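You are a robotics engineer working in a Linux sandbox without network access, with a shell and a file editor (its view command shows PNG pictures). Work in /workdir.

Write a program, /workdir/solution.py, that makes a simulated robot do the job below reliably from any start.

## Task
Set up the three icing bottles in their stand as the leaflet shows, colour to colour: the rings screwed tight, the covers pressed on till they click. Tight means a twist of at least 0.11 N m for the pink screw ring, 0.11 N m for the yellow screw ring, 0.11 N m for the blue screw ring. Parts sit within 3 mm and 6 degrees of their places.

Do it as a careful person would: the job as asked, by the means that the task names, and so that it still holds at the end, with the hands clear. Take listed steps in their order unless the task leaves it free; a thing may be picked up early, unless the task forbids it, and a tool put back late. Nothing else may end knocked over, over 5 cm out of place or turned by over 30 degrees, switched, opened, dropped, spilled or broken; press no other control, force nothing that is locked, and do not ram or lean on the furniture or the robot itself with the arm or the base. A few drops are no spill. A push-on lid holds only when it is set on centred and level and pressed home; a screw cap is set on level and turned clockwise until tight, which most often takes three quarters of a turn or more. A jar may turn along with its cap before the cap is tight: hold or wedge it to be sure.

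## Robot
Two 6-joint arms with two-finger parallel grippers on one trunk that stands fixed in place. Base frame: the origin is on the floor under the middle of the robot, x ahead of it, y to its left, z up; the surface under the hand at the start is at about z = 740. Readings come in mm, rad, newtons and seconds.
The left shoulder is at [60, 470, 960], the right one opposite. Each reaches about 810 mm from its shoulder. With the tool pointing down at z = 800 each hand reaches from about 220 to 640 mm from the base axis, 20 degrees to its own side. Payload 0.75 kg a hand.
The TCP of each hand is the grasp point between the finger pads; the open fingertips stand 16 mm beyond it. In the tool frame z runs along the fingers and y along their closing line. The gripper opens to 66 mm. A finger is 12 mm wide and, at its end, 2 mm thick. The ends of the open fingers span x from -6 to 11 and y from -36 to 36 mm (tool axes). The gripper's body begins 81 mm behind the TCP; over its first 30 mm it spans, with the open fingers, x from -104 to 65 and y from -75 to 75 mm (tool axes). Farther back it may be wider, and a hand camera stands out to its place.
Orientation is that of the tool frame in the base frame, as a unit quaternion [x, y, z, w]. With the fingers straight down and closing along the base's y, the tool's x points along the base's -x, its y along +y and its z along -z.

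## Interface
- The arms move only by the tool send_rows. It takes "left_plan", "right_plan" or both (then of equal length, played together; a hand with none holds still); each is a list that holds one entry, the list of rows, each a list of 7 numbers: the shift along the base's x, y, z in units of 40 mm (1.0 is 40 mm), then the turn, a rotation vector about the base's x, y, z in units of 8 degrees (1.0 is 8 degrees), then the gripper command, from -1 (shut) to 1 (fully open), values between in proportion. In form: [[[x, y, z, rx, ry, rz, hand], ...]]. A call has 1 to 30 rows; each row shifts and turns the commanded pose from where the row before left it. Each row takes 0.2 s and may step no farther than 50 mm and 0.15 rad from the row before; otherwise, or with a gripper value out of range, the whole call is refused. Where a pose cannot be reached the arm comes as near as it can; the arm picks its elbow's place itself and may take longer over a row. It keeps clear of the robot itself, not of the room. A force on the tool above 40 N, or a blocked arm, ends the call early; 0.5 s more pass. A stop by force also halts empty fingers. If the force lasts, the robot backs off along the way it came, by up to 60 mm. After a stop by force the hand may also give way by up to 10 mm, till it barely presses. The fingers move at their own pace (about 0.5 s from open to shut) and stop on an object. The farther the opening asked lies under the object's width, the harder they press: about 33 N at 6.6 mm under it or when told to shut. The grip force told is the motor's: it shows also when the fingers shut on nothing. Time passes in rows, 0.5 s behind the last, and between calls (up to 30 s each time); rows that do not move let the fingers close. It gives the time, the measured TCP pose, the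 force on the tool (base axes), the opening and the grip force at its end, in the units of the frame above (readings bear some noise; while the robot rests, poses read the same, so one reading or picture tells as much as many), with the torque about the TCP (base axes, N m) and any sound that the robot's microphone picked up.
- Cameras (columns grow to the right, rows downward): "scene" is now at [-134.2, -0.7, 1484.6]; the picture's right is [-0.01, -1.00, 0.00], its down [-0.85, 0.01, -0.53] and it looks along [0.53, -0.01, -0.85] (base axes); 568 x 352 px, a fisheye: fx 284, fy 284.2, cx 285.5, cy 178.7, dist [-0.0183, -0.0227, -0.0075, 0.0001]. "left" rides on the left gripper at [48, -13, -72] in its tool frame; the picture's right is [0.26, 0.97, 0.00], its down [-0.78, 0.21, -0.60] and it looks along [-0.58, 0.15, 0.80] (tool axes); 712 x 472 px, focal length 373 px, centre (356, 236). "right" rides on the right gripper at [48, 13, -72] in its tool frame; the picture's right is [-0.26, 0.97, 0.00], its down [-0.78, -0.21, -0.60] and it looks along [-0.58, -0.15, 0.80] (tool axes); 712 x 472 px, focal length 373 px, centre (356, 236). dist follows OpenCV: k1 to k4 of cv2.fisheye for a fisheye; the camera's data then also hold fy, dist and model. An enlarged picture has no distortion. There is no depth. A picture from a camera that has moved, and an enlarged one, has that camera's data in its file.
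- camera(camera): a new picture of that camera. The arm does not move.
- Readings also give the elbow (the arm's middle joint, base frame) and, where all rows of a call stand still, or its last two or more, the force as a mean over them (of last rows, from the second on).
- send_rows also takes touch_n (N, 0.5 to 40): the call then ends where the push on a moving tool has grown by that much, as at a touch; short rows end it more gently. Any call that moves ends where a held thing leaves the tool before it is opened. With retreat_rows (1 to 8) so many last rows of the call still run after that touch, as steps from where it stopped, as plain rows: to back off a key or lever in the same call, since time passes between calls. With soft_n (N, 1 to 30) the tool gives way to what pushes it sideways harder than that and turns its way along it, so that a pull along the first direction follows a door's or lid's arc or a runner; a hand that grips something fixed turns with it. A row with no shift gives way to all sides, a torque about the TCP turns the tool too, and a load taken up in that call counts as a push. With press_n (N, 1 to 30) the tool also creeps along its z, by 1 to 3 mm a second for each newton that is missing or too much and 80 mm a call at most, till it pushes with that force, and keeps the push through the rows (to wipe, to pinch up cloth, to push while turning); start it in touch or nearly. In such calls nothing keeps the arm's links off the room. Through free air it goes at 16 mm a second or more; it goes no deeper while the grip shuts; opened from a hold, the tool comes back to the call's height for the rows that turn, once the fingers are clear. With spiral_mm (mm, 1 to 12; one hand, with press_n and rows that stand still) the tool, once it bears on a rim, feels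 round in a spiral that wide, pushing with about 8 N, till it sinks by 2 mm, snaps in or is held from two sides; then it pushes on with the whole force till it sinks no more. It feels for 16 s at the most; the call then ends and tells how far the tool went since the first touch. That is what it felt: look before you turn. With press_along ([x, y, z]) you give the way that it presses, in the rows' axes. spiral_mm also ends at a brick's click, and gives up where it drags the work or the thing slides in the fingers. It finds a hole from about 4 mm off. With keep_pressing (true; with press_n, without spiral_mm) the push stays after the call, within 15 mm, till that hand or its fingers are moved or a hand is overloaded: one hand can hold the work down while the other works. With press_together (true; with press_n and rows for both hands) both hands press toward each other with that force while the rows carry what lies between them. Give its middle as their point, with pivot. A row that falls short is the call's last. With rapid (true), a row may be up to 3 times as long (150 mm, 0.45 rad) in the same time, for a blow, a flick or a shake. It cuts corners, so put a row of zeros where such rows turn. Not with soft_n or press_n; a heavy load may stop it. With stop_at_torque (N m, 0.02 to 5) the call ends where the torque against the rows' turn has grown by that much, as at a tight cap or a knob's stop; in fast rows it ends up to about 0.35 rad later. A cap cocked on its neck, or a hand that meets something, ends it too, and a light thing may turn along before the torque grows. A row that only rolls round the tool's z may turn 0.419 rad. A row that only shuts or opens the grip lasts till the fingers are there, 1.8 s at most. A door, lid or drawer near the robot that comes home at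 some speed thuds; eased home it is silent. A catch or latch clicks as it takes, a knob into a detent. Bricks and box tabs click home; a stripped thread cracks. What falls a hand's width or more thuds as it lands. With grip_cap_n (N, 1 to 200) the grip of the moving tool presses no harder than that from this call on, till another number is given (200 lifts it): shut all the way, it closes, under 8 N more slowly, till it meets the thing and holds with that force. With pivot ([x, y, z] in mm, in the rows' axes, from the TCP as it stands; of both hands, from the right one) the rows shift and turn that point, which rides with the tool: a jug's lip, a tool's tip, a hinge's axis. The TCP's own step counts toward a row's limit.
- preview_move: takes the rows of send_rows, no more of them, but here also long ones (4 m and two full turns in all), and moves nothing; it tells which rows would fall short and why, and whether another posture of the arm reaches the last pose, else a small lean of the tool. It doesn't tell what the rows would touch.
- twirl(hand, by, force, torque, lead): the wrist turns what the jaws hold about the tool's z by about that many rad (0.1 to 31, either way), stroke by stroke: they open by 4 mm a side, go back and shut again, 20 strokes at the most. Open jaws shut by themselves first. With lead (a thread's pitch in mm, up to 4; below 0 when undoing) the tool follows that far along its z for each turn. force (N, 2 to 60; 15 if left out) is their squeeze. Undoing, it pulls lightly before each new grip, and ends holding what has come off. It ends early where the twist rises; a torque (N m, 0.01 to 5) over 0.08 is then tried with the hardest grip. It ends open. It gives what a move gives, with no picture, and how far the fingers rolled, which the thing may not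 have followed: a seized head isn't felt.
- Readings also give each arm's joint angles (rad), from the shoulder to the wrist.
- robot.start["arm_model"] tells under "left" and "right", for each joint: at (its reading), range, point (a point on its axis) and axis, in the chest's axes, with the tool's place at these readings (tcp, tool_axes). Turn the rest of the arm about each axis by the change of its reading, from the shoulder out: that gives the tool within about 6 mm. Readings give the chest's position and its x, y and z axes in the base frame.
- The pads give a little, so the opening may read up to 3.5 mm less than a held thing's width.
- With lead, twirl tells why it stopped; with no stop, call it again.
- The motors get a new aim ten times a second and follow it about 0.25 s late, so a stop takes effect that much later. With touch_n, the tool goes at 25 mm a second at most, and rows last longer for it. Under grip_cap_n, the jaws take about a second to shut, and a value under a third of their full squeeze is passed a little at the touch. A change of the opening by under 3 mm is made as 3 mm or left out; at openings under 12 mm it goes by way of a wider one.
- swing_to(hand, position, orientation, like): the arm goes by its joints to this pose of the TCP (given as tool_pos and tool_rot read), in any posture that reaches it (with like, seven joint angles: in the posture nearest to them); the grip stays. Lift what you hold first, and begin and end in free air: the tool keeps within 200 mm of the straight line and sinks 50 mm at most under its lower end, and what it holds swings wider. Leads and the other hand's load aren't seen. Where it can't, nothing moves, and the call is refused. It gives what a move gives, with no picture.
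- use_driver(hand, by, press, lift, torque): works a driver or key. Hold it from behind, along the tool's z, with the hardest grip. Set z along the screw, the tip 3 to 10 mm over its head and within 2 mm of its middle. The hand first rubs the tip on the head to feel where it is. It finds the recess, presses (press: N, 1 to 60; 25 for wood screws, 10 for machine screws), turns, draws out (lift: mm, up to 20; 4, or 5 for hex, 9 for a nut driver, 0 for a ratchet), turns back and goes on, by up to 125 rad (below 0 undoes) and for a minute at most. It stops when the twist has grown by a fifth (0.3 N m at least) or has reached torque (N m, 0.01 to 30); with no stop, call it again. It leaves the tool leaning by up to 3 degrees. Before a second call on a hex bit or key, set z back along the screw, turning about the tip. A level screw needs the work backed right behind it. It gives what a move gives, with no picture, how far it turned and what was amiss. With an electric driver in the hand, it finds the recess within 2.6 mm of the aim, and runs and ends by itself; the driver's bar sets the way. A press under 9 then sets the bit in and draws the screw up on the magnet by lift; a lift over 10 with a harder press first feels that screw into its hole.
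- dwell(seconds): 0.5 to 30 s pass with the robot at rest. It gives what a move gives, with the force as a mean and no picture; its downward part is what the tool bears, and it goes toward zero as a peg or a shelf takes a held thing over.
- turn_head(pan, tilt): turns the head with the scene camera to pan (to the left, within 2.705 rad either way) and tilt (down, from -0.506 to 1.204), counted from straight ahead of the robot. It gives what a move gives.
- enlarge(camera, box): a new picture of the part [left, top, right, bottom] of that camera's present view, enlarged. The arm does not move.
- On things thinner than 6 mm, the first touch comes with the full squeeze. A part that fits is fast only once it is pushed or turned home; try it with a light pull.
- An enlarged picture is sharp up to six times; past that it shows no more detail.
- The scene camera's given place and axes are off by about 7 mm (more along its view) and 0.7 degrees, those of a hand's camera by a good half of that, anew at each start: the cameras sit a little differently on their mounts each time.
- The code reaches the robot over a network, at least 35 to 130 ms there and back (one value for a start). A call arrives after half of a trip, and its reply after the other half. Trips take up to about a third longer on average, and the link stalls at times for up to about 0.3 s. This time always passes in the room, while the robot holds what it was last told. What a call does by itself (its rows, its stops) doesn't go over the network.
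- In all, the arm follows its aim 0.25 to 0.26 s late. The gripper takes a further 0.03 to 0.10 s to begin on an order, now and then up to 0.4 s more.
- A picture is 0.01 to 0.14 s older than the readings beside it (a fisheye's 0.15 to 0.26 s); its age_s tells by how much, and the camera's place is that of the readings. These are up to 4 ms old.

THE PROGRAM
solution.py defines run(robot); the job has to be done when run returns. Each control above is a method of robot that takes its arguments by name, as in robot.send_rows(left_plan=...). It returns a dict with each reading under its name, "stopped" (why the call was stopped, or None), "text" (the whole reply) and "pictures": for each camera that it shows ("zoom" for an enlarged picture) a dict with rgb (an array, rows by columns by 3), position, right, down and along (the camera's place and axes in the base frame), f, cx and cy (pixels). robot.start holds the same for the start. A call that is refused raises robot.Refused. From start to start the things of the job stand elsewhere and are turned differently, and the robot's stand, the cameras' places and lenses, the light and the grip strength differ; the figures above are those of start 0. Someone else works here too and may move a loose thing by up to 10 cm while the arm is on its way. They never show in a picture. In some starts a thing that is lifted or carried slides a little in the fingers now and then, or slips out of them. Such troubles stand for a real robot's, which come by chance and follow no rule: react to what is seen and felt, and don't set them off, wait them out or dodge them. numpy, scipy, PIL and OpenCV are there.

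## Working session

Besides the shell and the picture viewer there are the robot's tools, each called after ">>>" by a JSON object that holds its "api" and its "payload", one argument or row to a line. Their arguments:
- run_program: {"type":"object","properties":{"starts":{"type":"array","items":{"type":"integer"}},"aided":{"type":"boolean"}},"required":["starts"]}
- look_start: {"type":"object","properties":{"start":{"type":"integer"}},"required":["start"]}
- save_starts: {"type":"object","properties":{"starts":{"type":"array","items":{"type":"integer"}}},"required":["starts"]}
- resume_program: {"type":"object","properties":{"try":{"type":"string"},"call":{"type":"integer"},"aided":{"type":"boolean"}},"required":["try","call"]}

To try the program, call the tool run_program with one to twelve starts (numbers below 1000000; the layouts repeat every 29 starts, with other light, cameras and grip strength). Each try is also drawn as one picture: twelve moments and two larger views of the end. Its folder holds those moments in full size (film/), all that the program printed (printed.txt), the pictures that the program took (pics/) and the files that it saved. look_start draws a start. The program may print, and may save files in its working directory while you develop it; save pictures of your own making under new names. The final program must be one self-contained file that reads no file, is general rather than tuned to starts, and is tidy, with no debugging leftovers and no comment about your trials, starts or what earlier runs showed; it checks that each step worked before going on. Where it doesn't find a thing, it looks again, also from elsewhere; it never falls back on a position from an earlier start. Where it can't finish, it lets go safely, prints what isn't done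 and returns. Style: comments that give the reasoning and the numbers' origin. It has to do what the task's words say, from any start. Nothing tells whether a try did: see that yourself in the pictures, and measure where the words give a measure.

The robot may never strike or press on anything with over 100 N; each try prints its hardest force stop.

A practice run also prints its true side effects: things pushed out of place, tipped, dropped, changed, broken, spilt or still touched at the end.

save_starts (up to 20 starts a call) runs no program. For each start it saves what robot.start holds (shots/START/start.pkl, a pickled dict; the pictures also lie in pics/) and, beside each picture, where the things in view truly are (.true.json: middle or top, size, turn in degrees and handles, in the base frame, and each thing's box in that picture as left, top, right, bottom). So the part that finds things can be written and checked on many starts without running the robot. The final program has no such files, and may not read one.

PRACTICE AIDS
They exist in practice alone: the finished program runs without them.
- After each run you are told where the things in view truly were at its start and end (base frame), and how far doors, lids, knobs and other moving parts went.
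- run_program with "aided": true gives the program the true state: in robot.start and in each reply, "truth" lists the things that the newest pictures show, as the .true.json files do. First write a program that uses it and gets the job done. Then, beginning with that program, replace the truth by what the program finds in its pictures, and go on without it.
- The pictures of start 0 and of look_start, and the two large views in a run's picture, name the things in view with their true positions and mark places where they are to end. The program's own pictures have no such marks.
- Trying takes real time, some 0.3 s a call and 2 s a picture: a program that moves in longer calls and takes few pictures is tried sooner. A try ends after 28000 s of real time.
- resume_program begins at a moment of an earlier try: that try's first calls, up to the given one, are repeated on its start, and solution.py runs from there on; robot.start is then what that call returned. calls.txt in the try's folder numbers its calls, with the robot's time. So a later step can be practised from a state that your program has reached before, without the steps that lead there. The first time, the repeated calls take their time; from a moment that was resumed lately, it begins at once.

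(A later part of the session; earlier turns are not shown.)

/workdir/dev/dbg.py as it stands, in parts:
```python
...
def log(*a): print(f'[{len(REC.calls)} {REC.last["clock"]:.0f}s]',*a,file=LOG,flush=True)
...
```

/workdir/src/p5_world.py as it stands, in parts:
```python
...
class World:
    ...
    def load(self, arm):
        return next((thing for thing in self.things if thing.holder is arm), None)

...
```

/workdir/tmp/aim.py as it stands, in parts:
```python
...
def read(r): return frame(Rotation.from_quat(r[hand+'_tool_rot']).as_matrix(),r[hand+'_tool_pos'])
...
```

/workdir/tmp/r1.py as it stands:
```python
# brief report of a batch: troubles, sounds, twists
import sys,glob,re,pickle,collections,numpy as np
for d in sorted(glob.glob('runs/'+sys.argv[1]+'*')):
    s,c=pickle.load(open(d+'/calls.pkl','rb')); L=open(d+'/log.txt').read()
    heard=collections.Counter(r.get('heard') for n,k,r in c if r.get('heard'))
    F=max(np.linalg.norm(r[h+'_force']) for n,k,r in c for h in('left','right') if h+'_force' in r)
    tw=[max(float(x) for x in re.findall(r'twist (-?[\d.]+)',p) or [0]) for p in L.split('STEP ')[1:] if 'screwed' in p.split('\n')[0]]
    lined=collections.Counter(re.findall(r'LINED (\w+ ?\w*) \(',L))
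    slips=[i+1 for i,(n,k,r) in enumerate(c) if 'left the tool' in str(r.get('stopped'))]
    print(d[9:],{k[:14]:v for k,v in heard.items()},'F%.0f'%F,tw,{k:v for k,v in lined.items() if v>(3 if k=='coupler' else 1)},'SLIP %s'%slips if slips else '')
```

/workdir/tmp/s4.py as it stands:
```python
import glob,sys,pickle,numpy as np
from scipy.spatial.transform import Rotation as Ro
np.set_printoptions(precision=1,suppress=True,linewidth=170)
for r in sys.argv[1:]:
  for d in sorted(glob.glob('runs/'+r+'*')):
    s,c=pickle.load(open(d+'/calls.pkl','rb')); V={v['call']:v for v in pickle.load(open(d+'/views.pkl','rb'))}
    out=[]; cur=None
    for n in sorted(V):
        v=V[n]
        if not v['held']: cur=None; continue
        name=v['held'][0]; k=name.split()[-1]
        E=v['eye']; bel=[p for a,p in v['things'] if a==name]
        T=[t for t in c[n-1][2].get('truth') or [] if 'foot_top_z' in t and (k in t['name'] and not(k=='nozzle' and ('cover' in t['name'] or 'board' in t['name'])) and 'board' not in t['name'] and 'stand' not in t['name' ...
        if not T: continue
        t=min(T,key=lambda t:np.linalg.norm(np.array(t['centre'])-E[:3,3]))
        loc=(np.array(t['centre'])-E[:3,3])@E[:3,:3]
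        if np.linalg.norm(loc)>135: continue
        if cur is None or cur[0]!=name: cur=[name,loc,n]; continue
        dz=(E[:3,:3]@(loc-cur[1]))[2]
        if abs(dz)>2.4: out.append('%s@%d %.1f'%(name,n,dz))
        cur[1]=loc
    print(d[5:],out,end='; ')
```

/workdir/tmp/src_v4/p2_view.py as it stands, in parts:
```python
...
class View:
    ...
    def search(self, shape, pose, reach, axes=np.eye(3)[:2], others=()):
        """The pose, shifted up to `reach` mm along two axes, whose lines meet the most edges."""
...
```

>>> {"api": "run_program", "payload": {
  "starts": [112,113,114,115,116,117,118,119,120,121,122,123],
  "aided": false
}}

```text
start 112: the program ran to its end; ended at 1491 s after 863 calls; force stops 0; side effects: none; picture: runs/037_start112/film.png
truly, at the start (base frame, mm): bottle stand middle [502.0, 152.0, 760.0], turned -64.0 degrees; pink icing bottle middle [624.0, 421.0, 795.0], turned -91.0 degrees; silver nozzle middle [473.0, -243.0, 771.0], turned -90.0 degrees; yellow icing bottle middle [623.0, 351.0, 795.0], turned -91.0 degrees; gold nozzle middle [473.0, -103.0, 771.0], turned -90.0 degrees; blue icing bottle middle [625.0, 491.0, 795.0], turned -91.0 degrees; black nozzle middle [473.0, -173.0, 771.0], turned -90.0 degrees; pink screw ring middle [548.0, -103.0, 767.0], turned 90.0 degrees; pink nozzle cover middle [623.0, -173.0, 772.0], turned 90.0 degrees; yellow screw ring middle [548.0, -173.0, 767.0], turned 90.0 degrees; yellow nozzle cover middle [623.0, -243.0, 772.0], turned 90.0 degrees; blue screw ring middle [548.0, -243.0, 767.0], turned 90.0 degrees; blue nozzle cover middle [623.0, -103.0, 772.0], turned 90.0 degrees; nozzle board middle [548.0, -173.0, 747.0], turned -90.0 degrees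; teal t-shirt middle [629.0, -505.0, 775.0], its own corners (two of the hem, then the upper outer ends) [[710.0, -510.0, 742.0], [634.0, -528.0, 741.0], [613.0, -407.0, 741.0], [690.0, -578.0, 743.0]], the middle of its top edge [537.0, -453.0, 742.0], 17% lying open
truly, at the end (base frame, mm): bottle stand middle [503.0, 147.0, 760.0], turned -64.0 degrees; pink icing bottle middle [468.0, 218.0, 795.0], turned -64.0 degrees; yellow icing bottle middle [503.0, 147.0, 795.0], turned -155.0 degrees; blue icing bottle middle [537.0, 75.0, 795.0], turned -155.0 degrees; pink screw ring middle [468.0, 218.0, 838.0], turned 133.0 degrees; pink nozzle cover middle [468.0, 218.0, 862.0], turned 143.0 degrees; yellow screw ring middle [503.0, 147.0, 838.0], turned 132.0 degrees; yellow nozzle cover middle [503.0, 147.0, 862.0], turned 140.0 degrees; blue screw ring middle [537.0, 75.0, 838.0], turned 130.0 degrees; blue nozzle cover middle [537.0, 75.0, 862.0], turned 92.0 degrees; bottle board middle [567.0, 422.0, 747.0], turned -91.0 degrees; red tea towel middle [567.0, 646.0, 763.0], its own corners [[450.0, 716.0, 775.0], [475.0, 564.0, 793.0], [669.0, 574.0, 779.0], [686.0, 711.0, 756.0]], 21% lying open; blue washing tub middle [568.0, 642.0, 772.0], turned -90.0 degrees; teal t-shirt middle [629.0, -505.0, 775.0], its own corners (two of the hem, then the upper outer ends) [[710.0, -510.0, 742.0], [634.0, -528.0, 741.0], [613.0, -407.0, 741.0], [690.0, -578.0, 743.0]], the middle of its top edge [537.0, -453.0, 742.0], 17% lying open
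All three bottles are set up.
863

start 113: the program ran to its end; ended at 1538 s after 898 calls; force stops 0; side effects: none; picture: runs/037_start113/film.png
truly, at the start (base frame, mm): bottle stand middle [544.0, 120.0, 760.0], turned -90.0 degrees; pink icing bottle middle [622.0, 420.0, 795.0], turned -85.0 degrees; white coupler middle [502.0, 480.0, 759.0], turned -85.0 degrees; silver nozzle middle [473.0, -243.0, 771.0], turned -90.0 degrees; yellow icing bottle middle [628.0, 350.0, 795.0], turned -85.0 degrees; gold nozzle middle [473.0, -103.0, 771.0], turned -90.0 degrees; blue icing bottle middle [616.0, 490.0, 795.0], turned -85.0 degrees; black nozzle middle [473.0, -173.0, 771.0], turned -90.0 degrees; pink screw ring middle [548.0, -103.0, 767.0], turned 90.0 degrees; pink nozzle cover middle [623.0, -173.0, 772.0], turned 90.0 degrees; yellow screw ring middle [548.0, -173.0, 767.0], turned 90.0 degrees; yellow nozzle cover middle [623.0, -243.0, 772.0], turned 90.0 degrees; blue screw ring middle [548.0, -243.0, 767.0], turned 90.0 degrees; blue nozzle cover middle [623.0, -103.0, 772.0], turned 90.0 degrees; nozzle board middle [548.0, -173.0, 747.0], turned -90.0 degrees; bottle board middle [568.0, 415.0, 747.0], turned -85.0 degrees
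truly, at the end (base frame, mm): bottle stand middle [545.0, 112.0, 760.0], turned -90.0 degrees; pink icing bottle middle [545.0, 192.0, 795.0], turned -90.0 degrees; yellow icing bottle middle [545.0, 112.0, 795.0], turned -90.0 degrees; blue icing bottle middle [544.0, 33.0, 795.0], turned 180.0 degrees; pink screw ring middle [545.0, 192.0, 838.0], turned 107.0 degrees; pink nozzle cover middle [545.0, 192.0, 862.0], turned 118.0 degrees; yellow screw ring middle [545.0, 112.0, 838.0], turned 107.0 degrees; yellow nozzle cover middle [545.0, 112.0, 862.0], turned 117.0 degrees; blue screw ring middle [544.0, 33.0, 838.0], turned 104.0 degrees; blue nozzle cover middle [544.0, 33.0, 862.0], turned 67.0 degrees; bottle board middle [568.0, 415.0, 747.0], turned -85.0 degrees; red tea towel middle [567.0, 646.0, 763.0], its own corners [[450.0, 716.0, 775.0], [475.0, 564.0, 793.0], [669.0, 574.0, 779.0], [686.0, 711.0, 756.0]], 21% lying open; blue washing tub middle [568.0, 642.0, 772.0], turned -90.0 degrees; teal t-shirt middle [629.0, -505.0, 775.0], its own corners (two of the hem, then the upper outer ends) [[710.0, -510.0, 742.0], [634.0, -528.0, 741.0], [613.0, -407.0, 741.0], [690.0, -578.0, 743.0]], the middle of its top edge [537.0, -453.0, 742.0], 17% lying open
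All three bottles are set up.
898

start 114: the program ran to its end; ended at 1486 s after 889 calls; force stops 0; side effects: none; picture: runs/037_start114/film.png
truly, at the start (base frame, mm): bottle stand middle [548.0, 156.0, 760.0], turned -79.0 degrees; pink icing bottle middle [605.0, 419.0, 795.0], turned -91.0 degrees; silver nozzle middle [473.0, -243.0, 771.0], turned -90.0 degrees; yellow icing bottle middle [604.0, 349.0, 795.0], turned -91.0 degrees; gold nozzle middle [473.0, -103.0, 771.0], turned -90.0 degrees; blue icing bottle middle [606.0, 489.0, 795.0], turned -91.0 degrees; black nozzle middle [473.0, -173.0, 771.0], turned -90.0 degrees; pink screw ring middle [548.0, -103.0, 767.0], turned 90.0 degrees; pink nozzle cover middle [623.0, -173.0, 772.0], turned 90.0 degrees; yellow screw ring middle [548.0, -173.0, 767.0], turned 90.0 degrees; yellow nozzle cover middle [623.0, -243.0, 772.0], turned 90.0 degrees; blue screw ring middle [548.0, -243.0, 767.0], turned 90.0 degrees; blue nozzle cover middle [623.0, -103.0, 772.0], turned 90.0 degrees; nozzle board middle [548.0, -173.0, 747.0], turned -90.0 degrees
truly, at the end (base frame, mm): bottle stand middle [551.0, 151.0, 760.0], turned -80.0 degrees; pink icing bottle middle [537.0, 229.0, 795.0], turned -80.0 degrees; yellow icing bottle middle [551.0, 151.0, 795.0], turned -80.0 degrees; blue icing bottle middle [564.0, 73.0, 795.0], turned -170.0 degrees; pink screw ring middle [537.0, 229.0, 838.0], turned 117.0 degrees; pink nozzle cover middle [537.0, 229.0, 862.0], turned 129.0 degrees; yellow screw ring middle [551.0, 151.0, 838.0], turned 117.0 degrees; yellow nozzle cover middle [551.0, 151.0, 862.0], turned 131.0 degrees; blue screw ring middle [564.0, 73.0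, 838.0], turned 114.0 degrees; blue nozzle cover middle [564.0, 73.0, 862.0], turned 76.0 degrees; bottle board middle [550.0, 419.0, 747.0], turned -91.0 degrees; red tea towel middle [567.0, 646.0, 763.0], its own corners [[450.0, 716.0, 775.0], [475.0, 564.0, 793.0], [669.0, 574.0, 779.0], [686.0, 711.0, 756.0]], 21% lying open; blue washing tub middle [568.0, 642.0, 772.0], turned -90.0 degrees; teal t-shirt middle [629.0, -505.0, 775.0], its own corners (two of the hem, then the upper outer ends) [[710.0, -510.0, 742.0], [634.0, -528.0, 741.0], [613.0, -407.0, 741.0], [690.0, -578.0, 743.0]], the middle of its top edge [537.0, -453.0, 742.0], 17% lying open
All three bottles are set up.
889

start 115: the program ran to its end; ended at 1533 s after 906 calls; force stops 0; side effects: none; picture: runs/037_start115/film.png
truly, at the start (base frame, mm): bottle stand middle [546.0, 122.0, 760.0], turned -82.0 degrees; pink icing bottle middle [609.0, 413.0, 795.0], turned -93.0 degrees; white coupler middle [498.0, 488.0, 759.0], turned -93.0 degrees; silver nozzle middle [473.0, -243.0, 771.0], turned -90.0 degrees; yellow icing bottle middle [606.0, 343.0, 795.0], turned -93.0 degrees; white coupler middle [495.0, 418.0, 759.0], turned -93.0 degrees; gold nozzle middle [473.0, -103.0, 771.0], turned -90.0 degrees; white coupler middle [491.0, 348.0, 759.0], turned -93.0 degrees; black nozzle middle [473.0, -173.0, 771.0], turned -90.0 degrees; pink screw ring middle [548.0, -103.0, 767.0], turned 90.0 degrees; pink nozzle cover middle [623.0, -173.0, 772.0], turned 90.0 degrees; yellow screw ring middle [548.0, -173.0, 767.0], turned 90.0 degrees; yellow nozzle cover middle [623.0, -243.0, 772.0], turned 90.0 degrees; blue screw ring middle [548.0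, -243.0, 767.0], turned 90.0 degrees; blue nozzle cover middle [623.0, -103.0, 772.0], turned 90.0 degrees; nozzle board middle [548.0, -173.0, 747.0], turned -90.0 degrees
truly, at the end (base frame, mm): bottle stand middle [548.0, 118.0, 760.0], turned -80.0 degrees; pink icing bottle middle [533.0, 196.0, 795.0], turned -80.0 degrees; yellow icing bottle middle [548.0, 118.0, 795.0], turned -80.0 degrees; blue icing bottle middle [561.0, 39.0, 795.0], turned -170.0 degrees; pink screw ring middle [533.0, 196.0, 838.0], turned 117.0 degrees; pink nozzle cover middle [533.0, 196.0, 862.0], turned 128.0 degrees; yellow screw ring middle [548.0, 118.0, 838.0], turned 115.0 degrees; yellow nozzle cover middle [548.0, 118.0, 862.0], turned 128.0 degrees; blue screw ring middle [561.0, 39.0, 838.0], turned 116.0 degrees; blue nozzle cover middle [561.0, 39.0, 862.0], turned 77.0 degrees; bottle board middle [556.0, 415.0, 747.0], turned -93.0 degrees; red tea towel middle [567.0, 646.0, 763.0], its own corners [[450.0, 716.0, 775.0], [475.0, 564.0, 793.0], [669.0, 574.0, 779.0], [686.0, 711.0, 756.0]], 21% lying open; blue washing tub middle [568.0, 642.0, 772.0], turned -90.0 degrees; teal t-shirt middle [629.0, -505.0, 775.0], its own corners (two of the hem, then the upper outer ends) [[710.0, -510.0, 742.0], [634.0, -528.0, 741.0], [613.0, -407.0, 741.0], [690.0, -578.0, 743.0]], the middle of its top edge [537.0, -453.0, 742.0], 17% lying open
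All three bottles are set up.
906

start 116: the program ran to its end; ended at 1561 s after 926 calls; force stops 0; side effects: none; picture: runs/037_start116/film.png
truly, at the start (base frame, mm): bottle stand middle [525.0, 107.0, 760.0], turned -98.0 degrees; pink icing bottle middle [604.0, 408.0, 795.0], turned -96.0 degrees; white coupler middle [497.0, 489.0, 759.0], turned -96.0 degrees; silver nozzle middle [473.0, -243.0, 771.0], turned -90.0 degrees; yellow icing bottle middle [598.0, 338.0, 795.0], turned -96.0 degrees; white coupler middle [490.0, 419.0, 759.0], turned -96.0 degrees; gold nozzle middle [473.0, -103.0, 771.0], turned -90.0 degrees; blue icing bottle middle [611.0, 477.0, 795.0], turned -96.0 degrees; white coupler middle [483.0, 349.0, 759.0], turned -96.0 degrees; black nozzle middle [473.0, -173.0, 771.0], turned -90.0 degrees; pink screw ring middle [548.0, -103.0, 767.0], turned 90.0 degrees; pink nozzle cover middle [623.0, -173.0, 772.0], turned 90.0 degrees; yellow screw ring middle [548.0, -173.0, 767.0], turned 90.0 degrees; yellow nozzle cover middle [623.0, -243.0, 772.0], turned 90.0 degrees; blue screw ring middle [548.0, -243.0, 767.0], turned 90.0 degrees; blue nozzle cover middle [623.0, -103.0, 772.0], turned 90.0 degrees
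truly, at the end (base frame, mm): bottle stand middle [526.0, 101.0, 760.0], turned -98.0 degrees; pink icing bottle middle [536.0, 180.0, 795.0], turned -98.0 degrees; yellow icing bottle middle [526.0, 101.0, 795.0], turned -98.0 degrees; blue icing bottle middle [515.0, 23.0, 795.0], turned 172.0 degrees; pink screw ring middle [536.0, 180.0, 838.0], turned 100.0 degrees; pink nozzle cover middle [536.0, 180.0, 862.0], turned 113.0 degrees; yellow screw ring middle [526.0, 101.0, 838.0], turned 99.0 degrees; yellow nozzle cover middle [526.0, 101.0, 862.0], turned 101.0 degrees; blue screw ring middle [515.0, 23.0, 838.0], turned 97.0 degrees; blue nozzle cover middle [515.0, 23.0, 862.0], turned 59.0 degrees; bottle board middle [550.0, 413.0, 747.0], turned -95.0 degrees; red tea towel middle [567.0, 646.0, 763.0], its own corners [[450.0, 716.0, 775.0], [475.0, 564.0, 793.0], [669.0, 574.0, 779.0], [686.0, 711.0, 756.0]], 21% lying open; blue washing tub middle [568.0, 642.0, 772.0], turned -90.0 degrees; teal t-shirt middle [629.0, -505.0, 775.0], its own corners (two of the hem, then the upper outer ends) [[710.0, -509.0, 742.0], [634.0, -528.0, 741.0], [613.0, -406.0, 741.0], [690.0, -578.0, 743.0]], the middle of its top edge [537.0, -452.0, 742.0], 17% lying open
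T: 375 the gold nozzle is not where it was
All three bottles are set up.
926

start 117: the program ran to its end; ended at 1525 s after 948 calls; force stops 0; side effects: none; picture: runs/037_start117/film.png
truly, at the start (base frame, mm): bottle stand middle [523.0, 115.0, 760.0], turned -92.0 degrees; pink icing bottle middle [630.0, 423.0, 795.0], turned -83.0 degrees; silver nozzle middle [473.0, -243.0, 771.0], turned -90.0 degrees; yellow icing bottle middle [639.0, 353.0, 795.0], turned -83.0 degrees; gold nozzle middle [473.0, -103.0, 771.0], turned -90.0 degrees; blue icing bottle middle [621.0, 492.0, 795.0], turned -83.0 degrees; white coupler middle [525.0, 339.0, 759.0], turned -83.0 degrees; black nozzle middle [473.0, -173.0, 771.0], turned -90.0 degrees; pink screw ring middle [548.0, -103.0, 767.0], turned 90.0 degrees; pink nozzle cover middle [623.0, -173.0, 772.0], turned 90.0 degrees; yellow screw ring middle [548.0, -173.0, 767.0], turned 90.0 degrees; yellow nozzle cover middle [623.0, -243.0, 772.0], turned 90.0 degrees; blue screw ring middle [548.0, -243.0, 767.0], turned 90.0 degrees; blue nozzle cover middle [623.0, -103.0, 772.0], turned 90.0 degrees; nozzle board middle [548.0, -173.0, 747.0], turned -90.0 degrees; teal t-shirt middle [629.0, -505.0, 775.0], its own corners (two of the hem, then the upper outer ends) [[710.0, -510.0, 742.0], [634.0, -528.0, 741.0], [613.0, -407.0, 741.0], [690.0, -578.0, 743.0]], the middle of its top edge [537.0, -453.0, 742.0], 17% lying open
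truly, at the end (base frame, mm): bottle stand middle [526.0, 108.0, 760.0], turned -93.0 degrees; pink icing bottle middle [529.0, 188.0, 795.0], turned -93.0 degrees; yellow icing bottle middle [526.0, 108.0, 795.0], turned -93.0 degrees; blue icing bottle middle [522.0, 29.0, 795.0], turned 177.0 degrees; pink screw ring middle [529.0, 188.0, 838.0], turned 105.0 degrees; pink nozzle cover middle [529.0, 188.0, 862.0], turned 116.0 degrees; yellow screw ring middle [526.0, 108.0, 838.0], turned 104.0 degrees; yellow nozzle cover middle [526.0, 108.0, 862.0], turned 115.0 degrees; blue screw ring middle [522.0, 29.0, 838.0], turned 102.0 degrees; blue nozzle cover middle [522.0, 29.0, 862.0], turned 63.0 degrees; bottle board middle [576.0, 416.0, 747.0], turned -83.0 degrees; red tea towel middle [567.0, 646.0, 763.0], its own corners [[450.0, 716.0, 775.0], [475.0, 564.0, 793.0], [669.0, 574.0, 779.0], [686.0, 711.0, 756.0]], 21% lying open; blue washing tub middle [568.0, 642.0, 772.0], turned -90.0 degrees; teal t-shirt middle [629.0, -505.0, 775.0], its own corners (two of the hem, then the upper outer ends) [[710.0, -510.0, 742.0], [634.0, -528.0, 741.0], [613.0, -407.0, 741.0], [690.0, -578.0, 743.0]], the middle of its top edge [537.0, -453.0, 742.0], 17% lying open
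All three bottles are set up.
948

start 118: the program ran to its end; ended at 1493 s after 872 calls; force stops 0; side effects: none; picture: runs/037_start118/film.png
truly, at the start (base frame, mm): bottle stand middle [511.0, 111.0, 760.0], turned -95.0 degrees; pink icing bottle middle [640.0, 413.0, 795.0], turned -93.0 degrees; silver nozzle middle [473.0, -243.0, 771.0], turned -90.0 degrees; yellow icing bottle middle [637.0, 343.0, 795.0], turned -93.0 degrees; gold nozzle middle [473.0, -103.0, 771.0], turned -90.0 degrees; blue icing bottle middle [644.0, 483.0, 795.0], turned -93.0 degrees; black nozzle middle [473.0, -173.0, 771.0], turned -90.0 degrees; pink screw ring middle [548.0, -103.0, 767.0], turned 90.0 degrees; pink nozzle cover middle [623.0, -173.0, 772.0], turned 90.0 degrees; yellow screw ring middle [548.0, -173.0, 767.0], turned 90.0 degrees; yellow nozzle cover middle [623.0, -243.0, 772.0], turned 90.0 degrees; blue screw ring middle [548.0, -243.0, 767.0], turned 90.0 degrees; blue nozzle cover middle [623.0, -103.0, 772.0], turned 90.0 degrees; nozzle board middle [548.0, -173.0, 747.0], turned -90.0 degrees
truly, at the end (base frame, mm): bottle stand middle [511.0, 106.0, 760.0], turned -95.0 degrees; pink icing bottle middle [517.0, 185.0, 795.0], turned -95.0 degrees; yellow icing bottle middle [511.0, 106.0, 795.0], turned -94.0 degrees; blue icing bottle middle [504.0, 26.0, 795.0], turned 175.0 degrees; pink screw ring middle [517.0, 185.0, 838.0], turned 102.0 degrees; pink nozzle cover middle [517.0, 185.0, 862.0], turned 114.0 degrees; yellow screw ring middle [511.0, 106.0, 838.0], turned 94.0 degrees; yellow nozzle cover middle [511.0, 106.0, 862.0], turned 113.0 degrees; blue screw ring middle [504.0, 26.0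, 838.0], turned 99.0 degrees; blue nozzle cover middle [504.0, 26.0, 862.0], turned 61.0 degrees; red tea towel middle [567.0, 646.0, 763.0], its own corners [[450.0, 716.0, 775.0], [475.0, 564.0, 793.0], [669.0, 574.0, 779.0], [686.0, 711.0, 756.0]], 21% lying open; teal t-shirt middle [629.0, -505.0, 775.0], its own corners (two of the hem, then the upper outer ends) [[710.0, -509.0, 742.0], [634.0, -528.0, 741.0], [613.0, -406.0, 741.0], [690.0, -578.0, 743.0]], the middle of its top edge [537.0, -452.0, 742.0], 17% lying open; blue washing tub middle [568.0, 642.0, 772.0], turned -90.0 degrees; bottle board middle [585.0, 416.0, 747.0], turned -93.0 degrees
T: 514 the yellow ring is not where it was
All three bottles are set up.
872

start 119: the program ran to its end; ended at 1582 s after 910 calls; force stops 0; side effects: none; picture: runs/037_start119/film.png
truly, at the start (base frame, mm): bottle stand middle [520.0, 110.0, 760.0], turned -66.0 degrees; pink icing bottle middle [610.0, 408.0, 795.0], turned -97.0 degrees; silver nozzle middle [473.0, -243.0, 771.0], turned -90.0 degrees; yellow icing bottle middle [601.0, 339.0, 795.0], turned -97.0 degrees; gold nozzle middle [473.0, -103.0, 771.0], turned -90.0 degrees; blue icing bottle middle [619.0, 478.0, 795.0], turned -97.0 degrees; black nozzle middle [473.0, -173.0, 771.0], turned -90.0 degrees; pink screw ring middle [548.0, -103.0, 767.0], turned 90.0 degrees; pink nozzle cover middle [623.0, -173.0, 772.0], turned 90.0 degrees; yellow screw ring middle [548.0, -173.0, 767.0], turned 90.0 degrees; yellow nozzle cover middle [623.0, -243.0, 772.0], turned 90.0 degrees; blue screw ring middle [548.0, -243.0, 767.0], turned 90.0 degrees; blue nozzle cover middle [623.0, -103.0, 772.0],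 turned 90.0 degrees; nozzle board middle [548.0, -173.0, 747.0], turned -90.0 degrees
truly, at the end (base frame, mm): bottle stand middle [519.0, 102.0, 760.0], turned -68.0 degrees; pink icing bottle middle [489.0, 176.0, 795.0], turned -68.0 degrees; yellow icing bottle middle [519.0, 102.0, 795.0], turned -159.0 degrees; blue icing bottle middle [548.0, 28.0, 795.0], turned -158.0 degrees; pink screw ring middle [489.0, 176.0, 838.0], turned 128.0 degrees; pink nozzle cover middle [489.0, 176.0, 862.0], turned 139.0 degrees; yellow screw ring middle [519.0, 102.0, 838.0], turned 128.0 degrees; yellow nozzle cover middle [519.0, 102.0, 862.0], turned 139.0 degrees; blue screw ring middle [548.0, 28.0, 838.0], turned 126.0 degrees; blue nozzle cover middle [548.0, 28.0, 862.0], turned 89.0 degrees; bottle board middle [555.0, 415.0, 747.0], turned -98.0 degrees; red tea towel middle [567.0, 646.0, 763.0], its own corners [[450.0, 716.0, 775.0], [475.0, 564.0, 793.0], [669.0, 574.0, 779.0], [686.0, 711.0, 756.0]], 21% lying open; blue washing tub middle [568.0, 642.0, 772.0], turned -90.0 degrees; teal t-shirt middle [629.0, -505.0, 775.0], its own corners (two of the hem, then the upper outer ends) [[710.0, -509.0, 742.0], [634.0, -528.0, 741.0], [613.0, -406.0, 741.0], [690.0, -578.0, 743.0]], the middle of its top edge [537.0, -452.0, 742.0], 17% lying open
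All three bottles are set up.
910

start 120: the program ran to its end; ended at 1576 s after 977 calls; force stops 0; side effects: none; picture: runs/037_start120/film.png
truly, at the start (base frame, mm): bottle stand middle [537.0, 135.0, 760.0], turned -68.0 degrees; pink icing bottle middle [638.0, 416.0, 795.0], turned -88.0 degrees; silver nozzle middle [473.0, -243.0, 771.0], turned -90.0 degrees; yellow icing bottle middle [641.0, 347.0, 795.0], turned -88.0 degrees; gold nozzle middle [473.0, -103.0, 771.0], turned -90.0 degrees; blue icing bottle middle [636.0, 486.0, 795.0], turned -88.0 degrees; black nozzle middle [473.0, -173.0, 771.0], turned -90.0 degrees; pink screw ring middle [548.0, -103.0, 767.0], turned 90.0 degrees; pink nozzle cover middle [623.0, -173.0, 772.0], turned 90.0 degrees; yellow screw ring middle [548.0, -173.0, 767.0], turned 90.0 degrees; yellow nozzle cover middle [623.0, -243.0, 772.0], turned 90.0 degrees; blue screw ring middle [548.0, -243.0, 767.0], turned 90.0 degrees; blue nozzle cover middle [623.0, -103.0, 772.0], turned 90.0 degrees; nozzle board middle [548.0, -173.0, 747.0], turned -90.0 degrees
truly, at the end (base frame, mm): bottle stand middle [534.0, 128.0, 760.0], turned -70.0 degrees; pink icing bottle middle [506.0, 203.0, 795.0], turned -70.0 degrees; yellow icing bottle middle [534.0, 128.0, 795.0], turned -160.0 degrees; blue icing bottle middle [562.0, 54.0, 795.0], turned -160.0 degrees; pink screw ring middle [506.0, 203.0, 838.0], turned 128.0 degrees; pink nozzle cover middle [506.0, 203.0, 862.0], turned 138.0 degrees; yellow screw ring middle [534.0, 128.0, 838.0], turned 126.0 degrees; yellow nozzle cover middle [534.0, 128.0, 862.0], turned 136.0 degrees; blue screw ring middle [562.0, 54.0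, 838.0], turned 125.0 degrees; blue nozzle cover middle [562.0, 54.0, 862.0], turned 89.0 degrees; red tea towel middle [567.0, 646.0, 763.0], its own corners [[450.0, 716.0, 775.0], [475.0, 564.0, 793.0], [669.0, 574.0, 779.0], [686.0, 711.0, 756.0]], 21% lying open; blue washing tub middle [568.0, 642.0, 772.0], turned -90.0 degrees; bottle board middle [584.0, 414.0, 747.0], turned -88.0 degrees; teal t-shirt middle [629.0, -505.0, 775.0], its own corners (two of the hem, then the upper outer ends) [[710.0, -509.0, 742.0], [634.0, -528.0, 741.0], [613.0, -406.0, 741.0], [690.0, -578.0, 743.0]], the middle of its top edge [537.0, -452.0, 742.0], 17% lying open
All three bottles are set up.
977

start 121: the program ran to its end; ended at 1623 s after 976 calls; force stops 0; side effects: none; picture: runs/037_start121/film.png
truly, at the start (base frame, mm): bottle stand middle [501.0, 119.0, 760.0], turned -88.0 degrees; pink icing bottle middle [633.0, 427.0, 795.0], turned -81.0 degrees; white coupler middle [508.0, 478.0, 759.0], turned -81.0 degrees; silver nozzle middle [473.0, -243.0, 771.0], turned -90.0 degrees; yellow icing bottle middle [643.0, 357.0, 795.0], turned -81.0 degrees; white coupler middle [519.0, 409.0, 759.0], turned -81.0 degrees; gold nozzle middle [473.0, -103.0, 771.0], turned -90.0 degrees; blue icing bottle middle [622.0, 496.0, 795.0], turned -81.0 degrees; black nozzle middle [473.0, -173.0, 771.0], turned -90.0 degrees; pink screw ring middle [548.0, -103.0, 767.0], turned 90.0 degrees; pink nozzle cover middle [623.0, -173.0, 772.0], turned 90.0 degrees; yellow screw ring middle [548.0, -173.0, 767.0], turned 90.0 degrees; yellow nozzle cover middle [623.0, -243.0, 772.0], turned 90.0 degrees; blue screw ring middle [548.0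, -243.0, 767.0], turned 90.0 degrees; blue nozzle cover middle [623.0, -103.0, 772.0], turned 90.0 degrees; nozzle board middle [548.0, -173.0, 747.0], turned -90.0 degrees
truly, at the end (base frame, mm): bottle stand middle [502.0, 112.0, 760.0], turned -88.0 degrees; pink icing bottle middle [498.0, 192.0, 795.0], turned -88.0 degrees; yellow icing bottle middle [501.0, 112.0, 795.0], turned -87.0 degrees; blue icing bottle middle [504.0, 33.0, 795.0], turned -178.0 degrees; pink screw ring middle [498.0, 192.0, 838.0], turned 101.0 degrees; pink nozzle cover middle [498.0, 192.0, 862.0], turned 124.0 degrees; yellow screw ring middle [501.0, 112.0, 838.0], turned 109.0 degrees; yellow nozzle cover middle [501.0, 112.0, 862.0], turned 120.0 degrees; blue screw ring middle [504.0, 33.0, 838.0], turned 106.0 degrees; blue nozzle cover middle [504.0, 33.0, 862.0], turned 69.0 degrees; bottle board middle [579.0, 418.0, 747.0], turned -81.0 degrees; red tea towel middle [567.0, 646.0, 763.0], its own corners [[450.0, 716.0, 775.0], [475.0, 564.0, 793.0], [669.0, 574.0, 779.0], [686.0, 711.0, 756.0]], 21% lying open; blue washing tub middle [568.0, 642.0, 772.0], turned -90.0 degrees; teal t-shirt middle [629.0, -505.0, 775.0], its own corners (two of the hem, then the upper outer ends) [[710.0, -509.0, 742.0], [634.0, -528.0, 741.0], [613.0, -406.0, 741.0], [690.0, -578.0, 743.0]], the middle of its top edge [537.0, -452.0, 742.0], 17% lying open
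T: 183 the left arm was stopped on its way
missing 197 ['pink bottle']
All three bottles are set up.
976

start 122: the program ran to its end; ended at 1413 s after 848 calls; force stops 0; side effects: none; picture: runs/037_start122/film.png
truly, at the start (base frame, mm): bottle stand middle [530.0, 140.0, 760.0], turned -83.0 degrees; pink icing bottle middle [635.0, 415.0, 795.0], turned -94.0 degrees; silver nozzle middle [473.0, -243.0, 771.0], turned -90.0 degrees; yellow icing bottle middle [630.0, 345.0, 795.0], turned -94.0 degrees; gold nozzle middle [473.0, -103.0, 771.0], turned -90.0 degrees; blue icing bottle middle [640.0, 485.0, 795.0], turned -94.0 degrees; black nozzle middle [473.0, -173.0, 771.0], turned -90.0 degrees; pink screw ring middle [548.0, -103.0, 767.0], turned 90.0 degrees; pink nozzle cover middle [623.0, -173.0, 772.0], turned 90.0 degrees; yellow screw ring middle [548.0, -173.0, 767.0], turned 90.0 degrees; yellow nozzle cover middle [623.0, -243.0, 772.0], turned 90.0 degrees; blue screw ring middle [548.0, -243.0, 767.0], turned 90.0 degrees; blue nozzle cover middle [623.0, -103.0, 772.0], turned 90.0 degrees; nozzle board middle [548.0, -173.0, 747.0], turned -90.0 degrees
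truly, at the end (base frame, mm): bottle stand middle [530.0, 131.0, 760.0], turned -84.0 degrees; pink icing bottle middle [521.0, 210.0, 795.0], turned -84.0 degrees; yellow icing bottle middle [530.0, 131.0, 795.0], turned -84.0 degrees; blue icing bottle middle [538.0, 52.0, 795.0], turned -174.0 degrees; pink screw ring middle [521.0, 210.0, 838.0], turned 115.0 degrees; pink nozzle cover middle [521.0, 210.0, 862.0], turned 124.0 degrees; yellow screw ring middle [530.0, 131.0, 838.0], turned 114.0 degrees; yellow nozzle cover middle [530.0, 131.0, 862.0], turned 123.0 degrees; blue screw ring middle [538.0, 52.0, 838.0], turned 111.0 degrees; blue nozzle cover middle [538.0, 52.0, 862.0], turned 74.0 degrees; red tea towel middle [567.0, 646.0, 763.0], its own corners [[450.0, 716.0, 775.0], [475.0, 564.0, 793.0], [669.0, 574.0, 779.0], [686.0, 711.0, 756.0]], 21% lying open; blue washing tub middle [568.0, 642.0, 772.0], turned -90.0 degrees; bottle board middle [580.0, 419.0, 747.0], turned -94.0 degrees; teal t-shirt middle [629.0, -505.0, 775.0], its own corners (two of the hem, then the upper outer ends) [[710.0, -510.0, 742.0], [634.0, -528.0, 741.0], [613.0, -407.0, 741.0], [690.0, -578.0, 743.0]], the middle of its top edge [537.0, -453.0, 742.0], 17% lying open
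All three bottles are set up.
848

start 123: the program ran to its end; ended at 1597 s after 950 calls; force stops 0; side effects: none; picture: runs/037_start123/film.png
truly, at the start (base frame, mm): bottle stand middle [537.0, 106.0, 760.0], turned -72.0 degrees; pink icing bottle middle [610.0, 401.0, 795.0], turned -91.0 degrees; white coupler middle [495.0, 472.0, 759.0], turned -91.0 degrees; silver nozzle middle [473.0, -243.0, 771.0], turned -90.0 degrees; yellow icing bottle middle [609.0, 331.0, 795.0], turned -91.0 degrees; white coupler middle [495.0, 402.0, 759.0], turned -91.0 degrees; gold nozzle middle [473.0, -103.0, 771.0], turned -90.0 degrees; blue icing bottle middle [610.0, 471.0, 795.0], turned -91.0 degrees; white coupler middle [494.0, 332.0, 759.0], turned -91.0 degrees; black nozzle middle [473.0, -173.0, 771.0], turned -90.0 degrees; pink screw ring middle [548.0, -103.0, 767.0], turned 90.0 degrees; pink nozzle cover middle [623.0, -173.0, 772.0], turned 90.0 degrees; yellow screw ring middle [548.0, -173.0, 767.0], turned 90.0 degrees; yellow nozzle cover middle [623.0, -243.0, 772.0], turned 90.0 degrees; blue screw ring middle [548.0, -243.0, 767.0], turned 90.0 degrees; blue nozzle cover middle [623.0, -103.0, 772.0], turned 90.0 degrees
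truly, at the end (base frame, mm): bottle stand middle [538.0, 97.0, 760.0], turned -73.0 degrees; pink icing bottle middle [514.0, 173.0, 795.0], turned -73.0 degrees; yellow icing bottle middle [538.0, 97.0, 795.0], turned -163.0 degrees; blue icing bottle middle [561.0, 21.0, 795.0], turned -163.0 degrees; pink screw ring middle [514.0, 173.0, 838.0], turned 125.0 degrees; pink nozzle cover middle [514.0, 173.0, 862.0], turned 135.0 degrees; yellow screw ring middle [538.0, 97.0, 838.0], turned 124.0 degrees; yellow nozzle cover middle [538.0, 97.0, 862.0], turned 135.0 degrees; blue screw ring middle [561.0, 21.0, 838.0], turned 122.0 degrees; blue nozzle cover middle [561.0, 21.0, 862.0], turned 86.0 degrees; bottle board middle [554.0, 402.0, 747.0], turned -91.0 degrees; red tea towel middle [567.0, 646.0, 763.0], its own corners [[450.0, 716.0, 775.0], [475.0, 564.0, 793.0], [669.0, 574.0, 779.0], [686.0, 711.0, 756.0]], 21% lying open; blue washing tub middle [568.0, 642.0, 772.0], turned -90.0 degrees; teal t-shirt middle [629.0, -505.0, 775.0], its own corners (two of the hem, then the upper outer ends) [[710.0, -509.0, 742.0], [634.0, -528.0, 741.0], [613.0, -406.0, 741.0], [690.0, -578.0, 743.0]], the middle of its top edge [537.0, -452.0, 742.0], 17% lying open
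All three bottles are set up.
950
```

```bash
cd /workdir; rm -rf tmp/src_v5; cp -r src tmp/src_v5; python3 tmp/r1.py 037; python3 - <<'E'
import pickle,glob
s,c=pickle.load(open('runs/037_start121/calls.pkl','rb'))
for i in (181,182,183,184):
    n,k,r=c[i-1]; print(i,n,r['clock'],r['left_tool_pos'],r['left_opening'],r['left_grip_force'],r['stopped'],r.get('heard'))
E
grep "sight pink bottle" runs/037_start121/log.txt | awk -F'[][ ]+' '$2>170 && $2<215' | cut -c1-150
```

```text
start112 {'snap': 3} F22 [0.46, 0.32, 0.39] {'yellow cover': 2} 
start113 {'snap': 3} F22 [0.54, 0.47, 0.36] {'yellow cover': 2} 
start114 {'snap': 3} F22 [0.39, 0.34, 0.36] {} 
start115 {'snap': 3} F22 [0.46, 0.35, 0.29] {} 
start116 {'snap': 3} F21 [0.42, 0.31, 0.38] {'yellow cover': 2} 
start117 {'snap': 3} F20 [0.44, 0.36, 0.43] {'yellow cover': 4} 
start118 {'snap': 3} F21 [0.56, 0.57, 0.43] {} 
start119 {'snap': 3} F20 [0.42, 0.34, 0.41] {} 
start120 {'snap': 3} F22 [0.39, 0.4, 0.33] {'yellow cover': 4} 
start121 {'snap': 3} F21 [0.45, 0.29, 0.42] {'blue cover': 2} SLIP [183]
start122 {'snap': 3} F20 [0.53, 0.41, 0.32] {} 
start123 {'snap': 3} F23 [0.44, 0.39, 0.39] {} 
181 send_rows 289.8 [632.5, 429.0, 816.4] 35.2 28.8 None None
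182 send_rows 292.2 [633.8, 429.0, 829.2] 35.2 28.9 None None
183 send_rows 294.4 [635.5, 429.8, 851.6] 22.8 28.5 stopped in row 6 (left hand): the held thing left the tool; the commanded pose is now the measured one None
184 swing_to 295.2 [635.5, 429.9, 851.6] 22.8 29.2 None None
[173 278s]    sight pink bottle  sup 0.79 len 384 miss [-0.06  0.05 -0.19] [-0.05  0.14 -0.14] -> [629.   427.32 754.04]
[180 288s]    sight pink bottle  sup 0.82 len 379 miss [-0.17 -0.26 -0.49] [-0.08  0.28 -0.2 ] -> [629.01 427.14 754.02]
[201 314s]    sight pink bottle  sup 0.79 len 383 miss [ 0.04 -0.15 -0.15] [-0.06  0.16  0.16] -> [630.66 428.56 753.99]
[209 326s]    sight pink bottle  sup 0.83 len 376 miss [ 0.55 -0.21 -0.29] [-0.09  0.07 -0.12] -> [631.12 428.43 753.97]
[213 332s]    sight pink bottle HELD sup 0.83 len 328 miss [ 0.2   0.09 -0.7 ] [0.09 0.11 0.08] -> [11.67 -0.12 61.59]
```

```bash
cd /workdir && cat > tmp/c1.py <<'E'
import sys,glob,re,collections,numpy as np
T=collections.defaultdict(list)
for d in sorted(sum((glob.glob('runs/'+r+'*') for r in sys.argv[1:]),[])):
    L=open(d+'/log.txt').read()
    for p in L.split('STEP ')[1:]:
        h=p.split('\n')[0]
        if 'cover' not in h: continue
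        ls=re.findall(r'LINED \w+ cover \(.*?, (-?\d)\) miss \[\s*(\S+)\s+(\S+)\s+(\S+)\s*\] at .*? tilt (\d+) lean (\S+)',p)
        for i,l in enumerate(ls): T[h.split()[0]].append((i==len(ls)-1,int(l[0]),float(l[1]),float(l[2]),int(l[4]),float(l[5])))
        if len(ls)>1: print(d[9:],h.split()[0],[(int(l[0]),float(l[1]),float(l[2]),int(l[4]),float(l[5])) for l in ls])
np.set_printoptions(precision=2,suppress=True)
for k,v in T.items():
    v=np.array(v); z=v[v[:,1]==0]
    print(k,len(z),'ok',z[:,0].mean().round(2),'mean ok',z[z[:,0]==1,2:].mean(0),'mean fail',z[z[:,0]==0,2:].mean(0))
E
python3 tmp/c1.py 031 032 034 035 037
```

```text
start15 blue [(0, 0.48, 0.41, 32, 0.2), (0, -0.46, 0.35, 32, 0.2)]
start17 blue [(0, -0.05, -0.73, 35, 0.2), (0, 0.22, 0.52, 36, 0.2)]
start22 yellow [(0, 0.37, -0.07, 16, 0.3), (0, -0.7, -0.28, 16, 0.4)]
start24 blue [(0, 0.26, 0.21, 31, 0.2), (0, -0.27, 0.08, 32, 0.2)]
start29 blue [(0, 0.07, 0.09, 32, 0.2), (0, -0.06, 0.28, 32, 0.3)]
start30 pink [(0, 0.56, -0.24, 23, 0.5), (0, -0.43, 0.03, 24, 1.4)]
start32 blue [(0, 0.23, 0.6, 32, 0.5), (0, -0.18, -0.68, 32, 0.5)]
start34 yellow [(0, -0.08, 0.38, 16, 0.2), (0, -0.34, -0.42, 16, 0.7), (0, -0.05, -0.1, 20, 0.3)]
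start27 pink [(0, -0.41, -3.31, 24, 0.3), (0, -0.0, -0.05, 24, 0.3)]
start27 blue [(0, -1.26, 1.33, 36, 0.1), (0, -0.34, 0.31, 36, 0.1)]
start30 blue [(0, 0.38, 0.58, 32, 0.2), (0, -0.51, -0.37, 32, 0.2)]
start101 pink [(0, 0.07, -0.21, 23, 0.1), (0, -0.36, 0.37, 23, 0.2)]
start101 blue [(0, 0.38, 0.46, 32, 0.8), (0, 0.02, 0.02, 32, 0.5), (1, 1.56, -0.31, 32, 0.5), (-1, -0.83, 0.06, 33, 0.5)]
start103 blue [(0, 0.25, 0.37, 32, 0.1), (0, -0.05, 0.01, 32, 0.1), (1, 0.82, 0.21, 32, 0.1)]
start105 yellow [(0, 0.78, 0.02, 15, 0.1), (0, 0.11, 0.22, 16, 0.1)]
start105 blue [(0, 0.24, -0.49, 31, 0.2), (0, -0.03, -0.8, 31, 0.1)]
start106 blue [(0, -0.34, -0.19, 36, 0.2), (0, -0.25, 0.48, 36, 0.1)]
start107 blue [(0, -0.02, -0.31, 36, 0.3), (0, 0.33, -0.58, 36, 0.3)]
start108 yellow [(0, -0.38, 0.0, 16, 0.2), (0, -0.11, 0.75, 16, 0.2), (1, 0.93, 0.14, 17, 0.3), (-1, -1.25, -0.44, 17, 0.1), (0, -0.21, -0.17, 17, 0.1)]
start111 yellow [(0, 0.24, -0.37, 16, 0.1), (0, 0.22, -0.21, 16, 0.2)]
start111 blue [(0, 0.09, 0.43, 32, 0.1), (0, -0.44, 0.14, 32, 0.3)]
start112 yellow [(0, 0.61, -0.02, 16, 0.2), (0, -0.28, -0.36, 17, 0.5)]
start113 yellow [(0, 0.58, 0.41, 16, 0.5), (0, -0.48, 0.11, 16, 0.4)]
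start116 yellow [(0, -0.3, -0.02, 16, 0.1), (0, -0.1, -0.72, 16, 1.0)]
start117 yellow [(0, 0.61, -0.12, 16, 0.1), (0, -0.08, 0.04, 16, 0.5), (1, 1.46, 0.56, 16, 0.7), (-1, -0.68, -0.73, 18, 0.6)]
start120 yellow [(0, -0.29, 0.45, 16, 0.1), (0, 0.58, 0.06, 16, 0.3), (1, 1.07, 0.66, 16, 0.8), (-1, -0.95, 0.06, 17, 0.6)]
start121 blue [(0, 0.43, -0.65, 32, 0.2), (0, 0.39, -0.17, 32, 0.2)]
pink 54 ok 0.94 mean ok [-0.05 -0.1  23.24  0.24] mean fail [ 0.07 -1.25 23.33  0.3 ]
yellow 63 ok 0.78 mean ok [-0.04 -0.09 15.61  0.23] mean fail [ 0.16  0.08 15.93  0.26]
blue 65 ok 0.75 mean ok [-0.06  0.03 30.88  0.28] mean fail [ 0.07  0.13 32.81  0.26]
```

```bash
cd /workdir && python3 tmp/s4.py 028 029 030 031 032 034 2>&1 | tr ';' '\n' | grep -v "\[\]" | cut -c1-200; echo; for d in runs/035* runs/037*; do grep "HELD" $d/log.txt | python3 -c "
import sys,re
o=[]
for l in sys.stdin:
    m=re.search(r'\[(\d+) .*sight (.*?) HELD.*miss \[\s*(\S+)\s+(\S+)\s+(\S+?)\s*\]',l)
    if m and abs(float(m[5]))>2: o.append((m[1],m[2],m[5]))
if o: print('$d'[5:],o)"; done
```

```text
 029_start0 ['coupler@196 -2.9']
 029_start4 ['yellow bottle@66 -2.9', 'pink bottle@153 -6.0', 'coupler@241 -2.9']
 030_start1 ['blue bottle@131 -3.4']
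 030_start10 ['blue bottle@150 -16.1']
 030_start2 ['pink bottle@147 -2.6']
 030_start5 ['blue bottle@131 -5.7', 'pink bottle@161 -4.7']
 030_start7 ['yellow bottle@67 -5.1', 'pink bottle@160 -6.3']
 031_start19 ['coupler@238 2.8', 'coupler@267 2.9']
 032_start28 ['coupler@256 -2.6', 'blue cover@801 -2.4']
 032_start31 ['blue bottle@142 -3.1', 'coupler@266 -3.1']
 034_start4 ['blue bottle@169 -3.7', 'pink bottle@209 -3.5']
 

035_start100 [('364', 'silver nozzle', '-4.51'), ('382', 'silver nozzle', '-3.55')]
035_start102 [('74', 'yellow bottle', '-3.93')]
035_start104 [('364', 'gold nozzle', '-2.68')]
035_start105 [('160', 'blue bottle', '-4.33')]
035_start106 [('176', 'pink bottle', '-3.97')]
035_start107 [('190', 'pink bottle', '-4.22'), ('418', 'gold nozzle', '-2.14')]
035_start108 [('152', 'blue bottle', '-8.36'), ('430', 'silver nozzle', '-4.67')]
035_start110 [('350', 'silver nozzle', '-2.7'), ('786', 'blue cover', '-2.53')]
035_start111 [('256', 'coupler', '-2.85')]
037_start118 [('362', 'silver nozzle', '-5.04'), ('364', 'silver nozzle', '3.8')]
037_start120 [('426', 'gold nozzle', '-2.91')]
037_start121 [('78', 'yellow bottle', '-3.86')]
```

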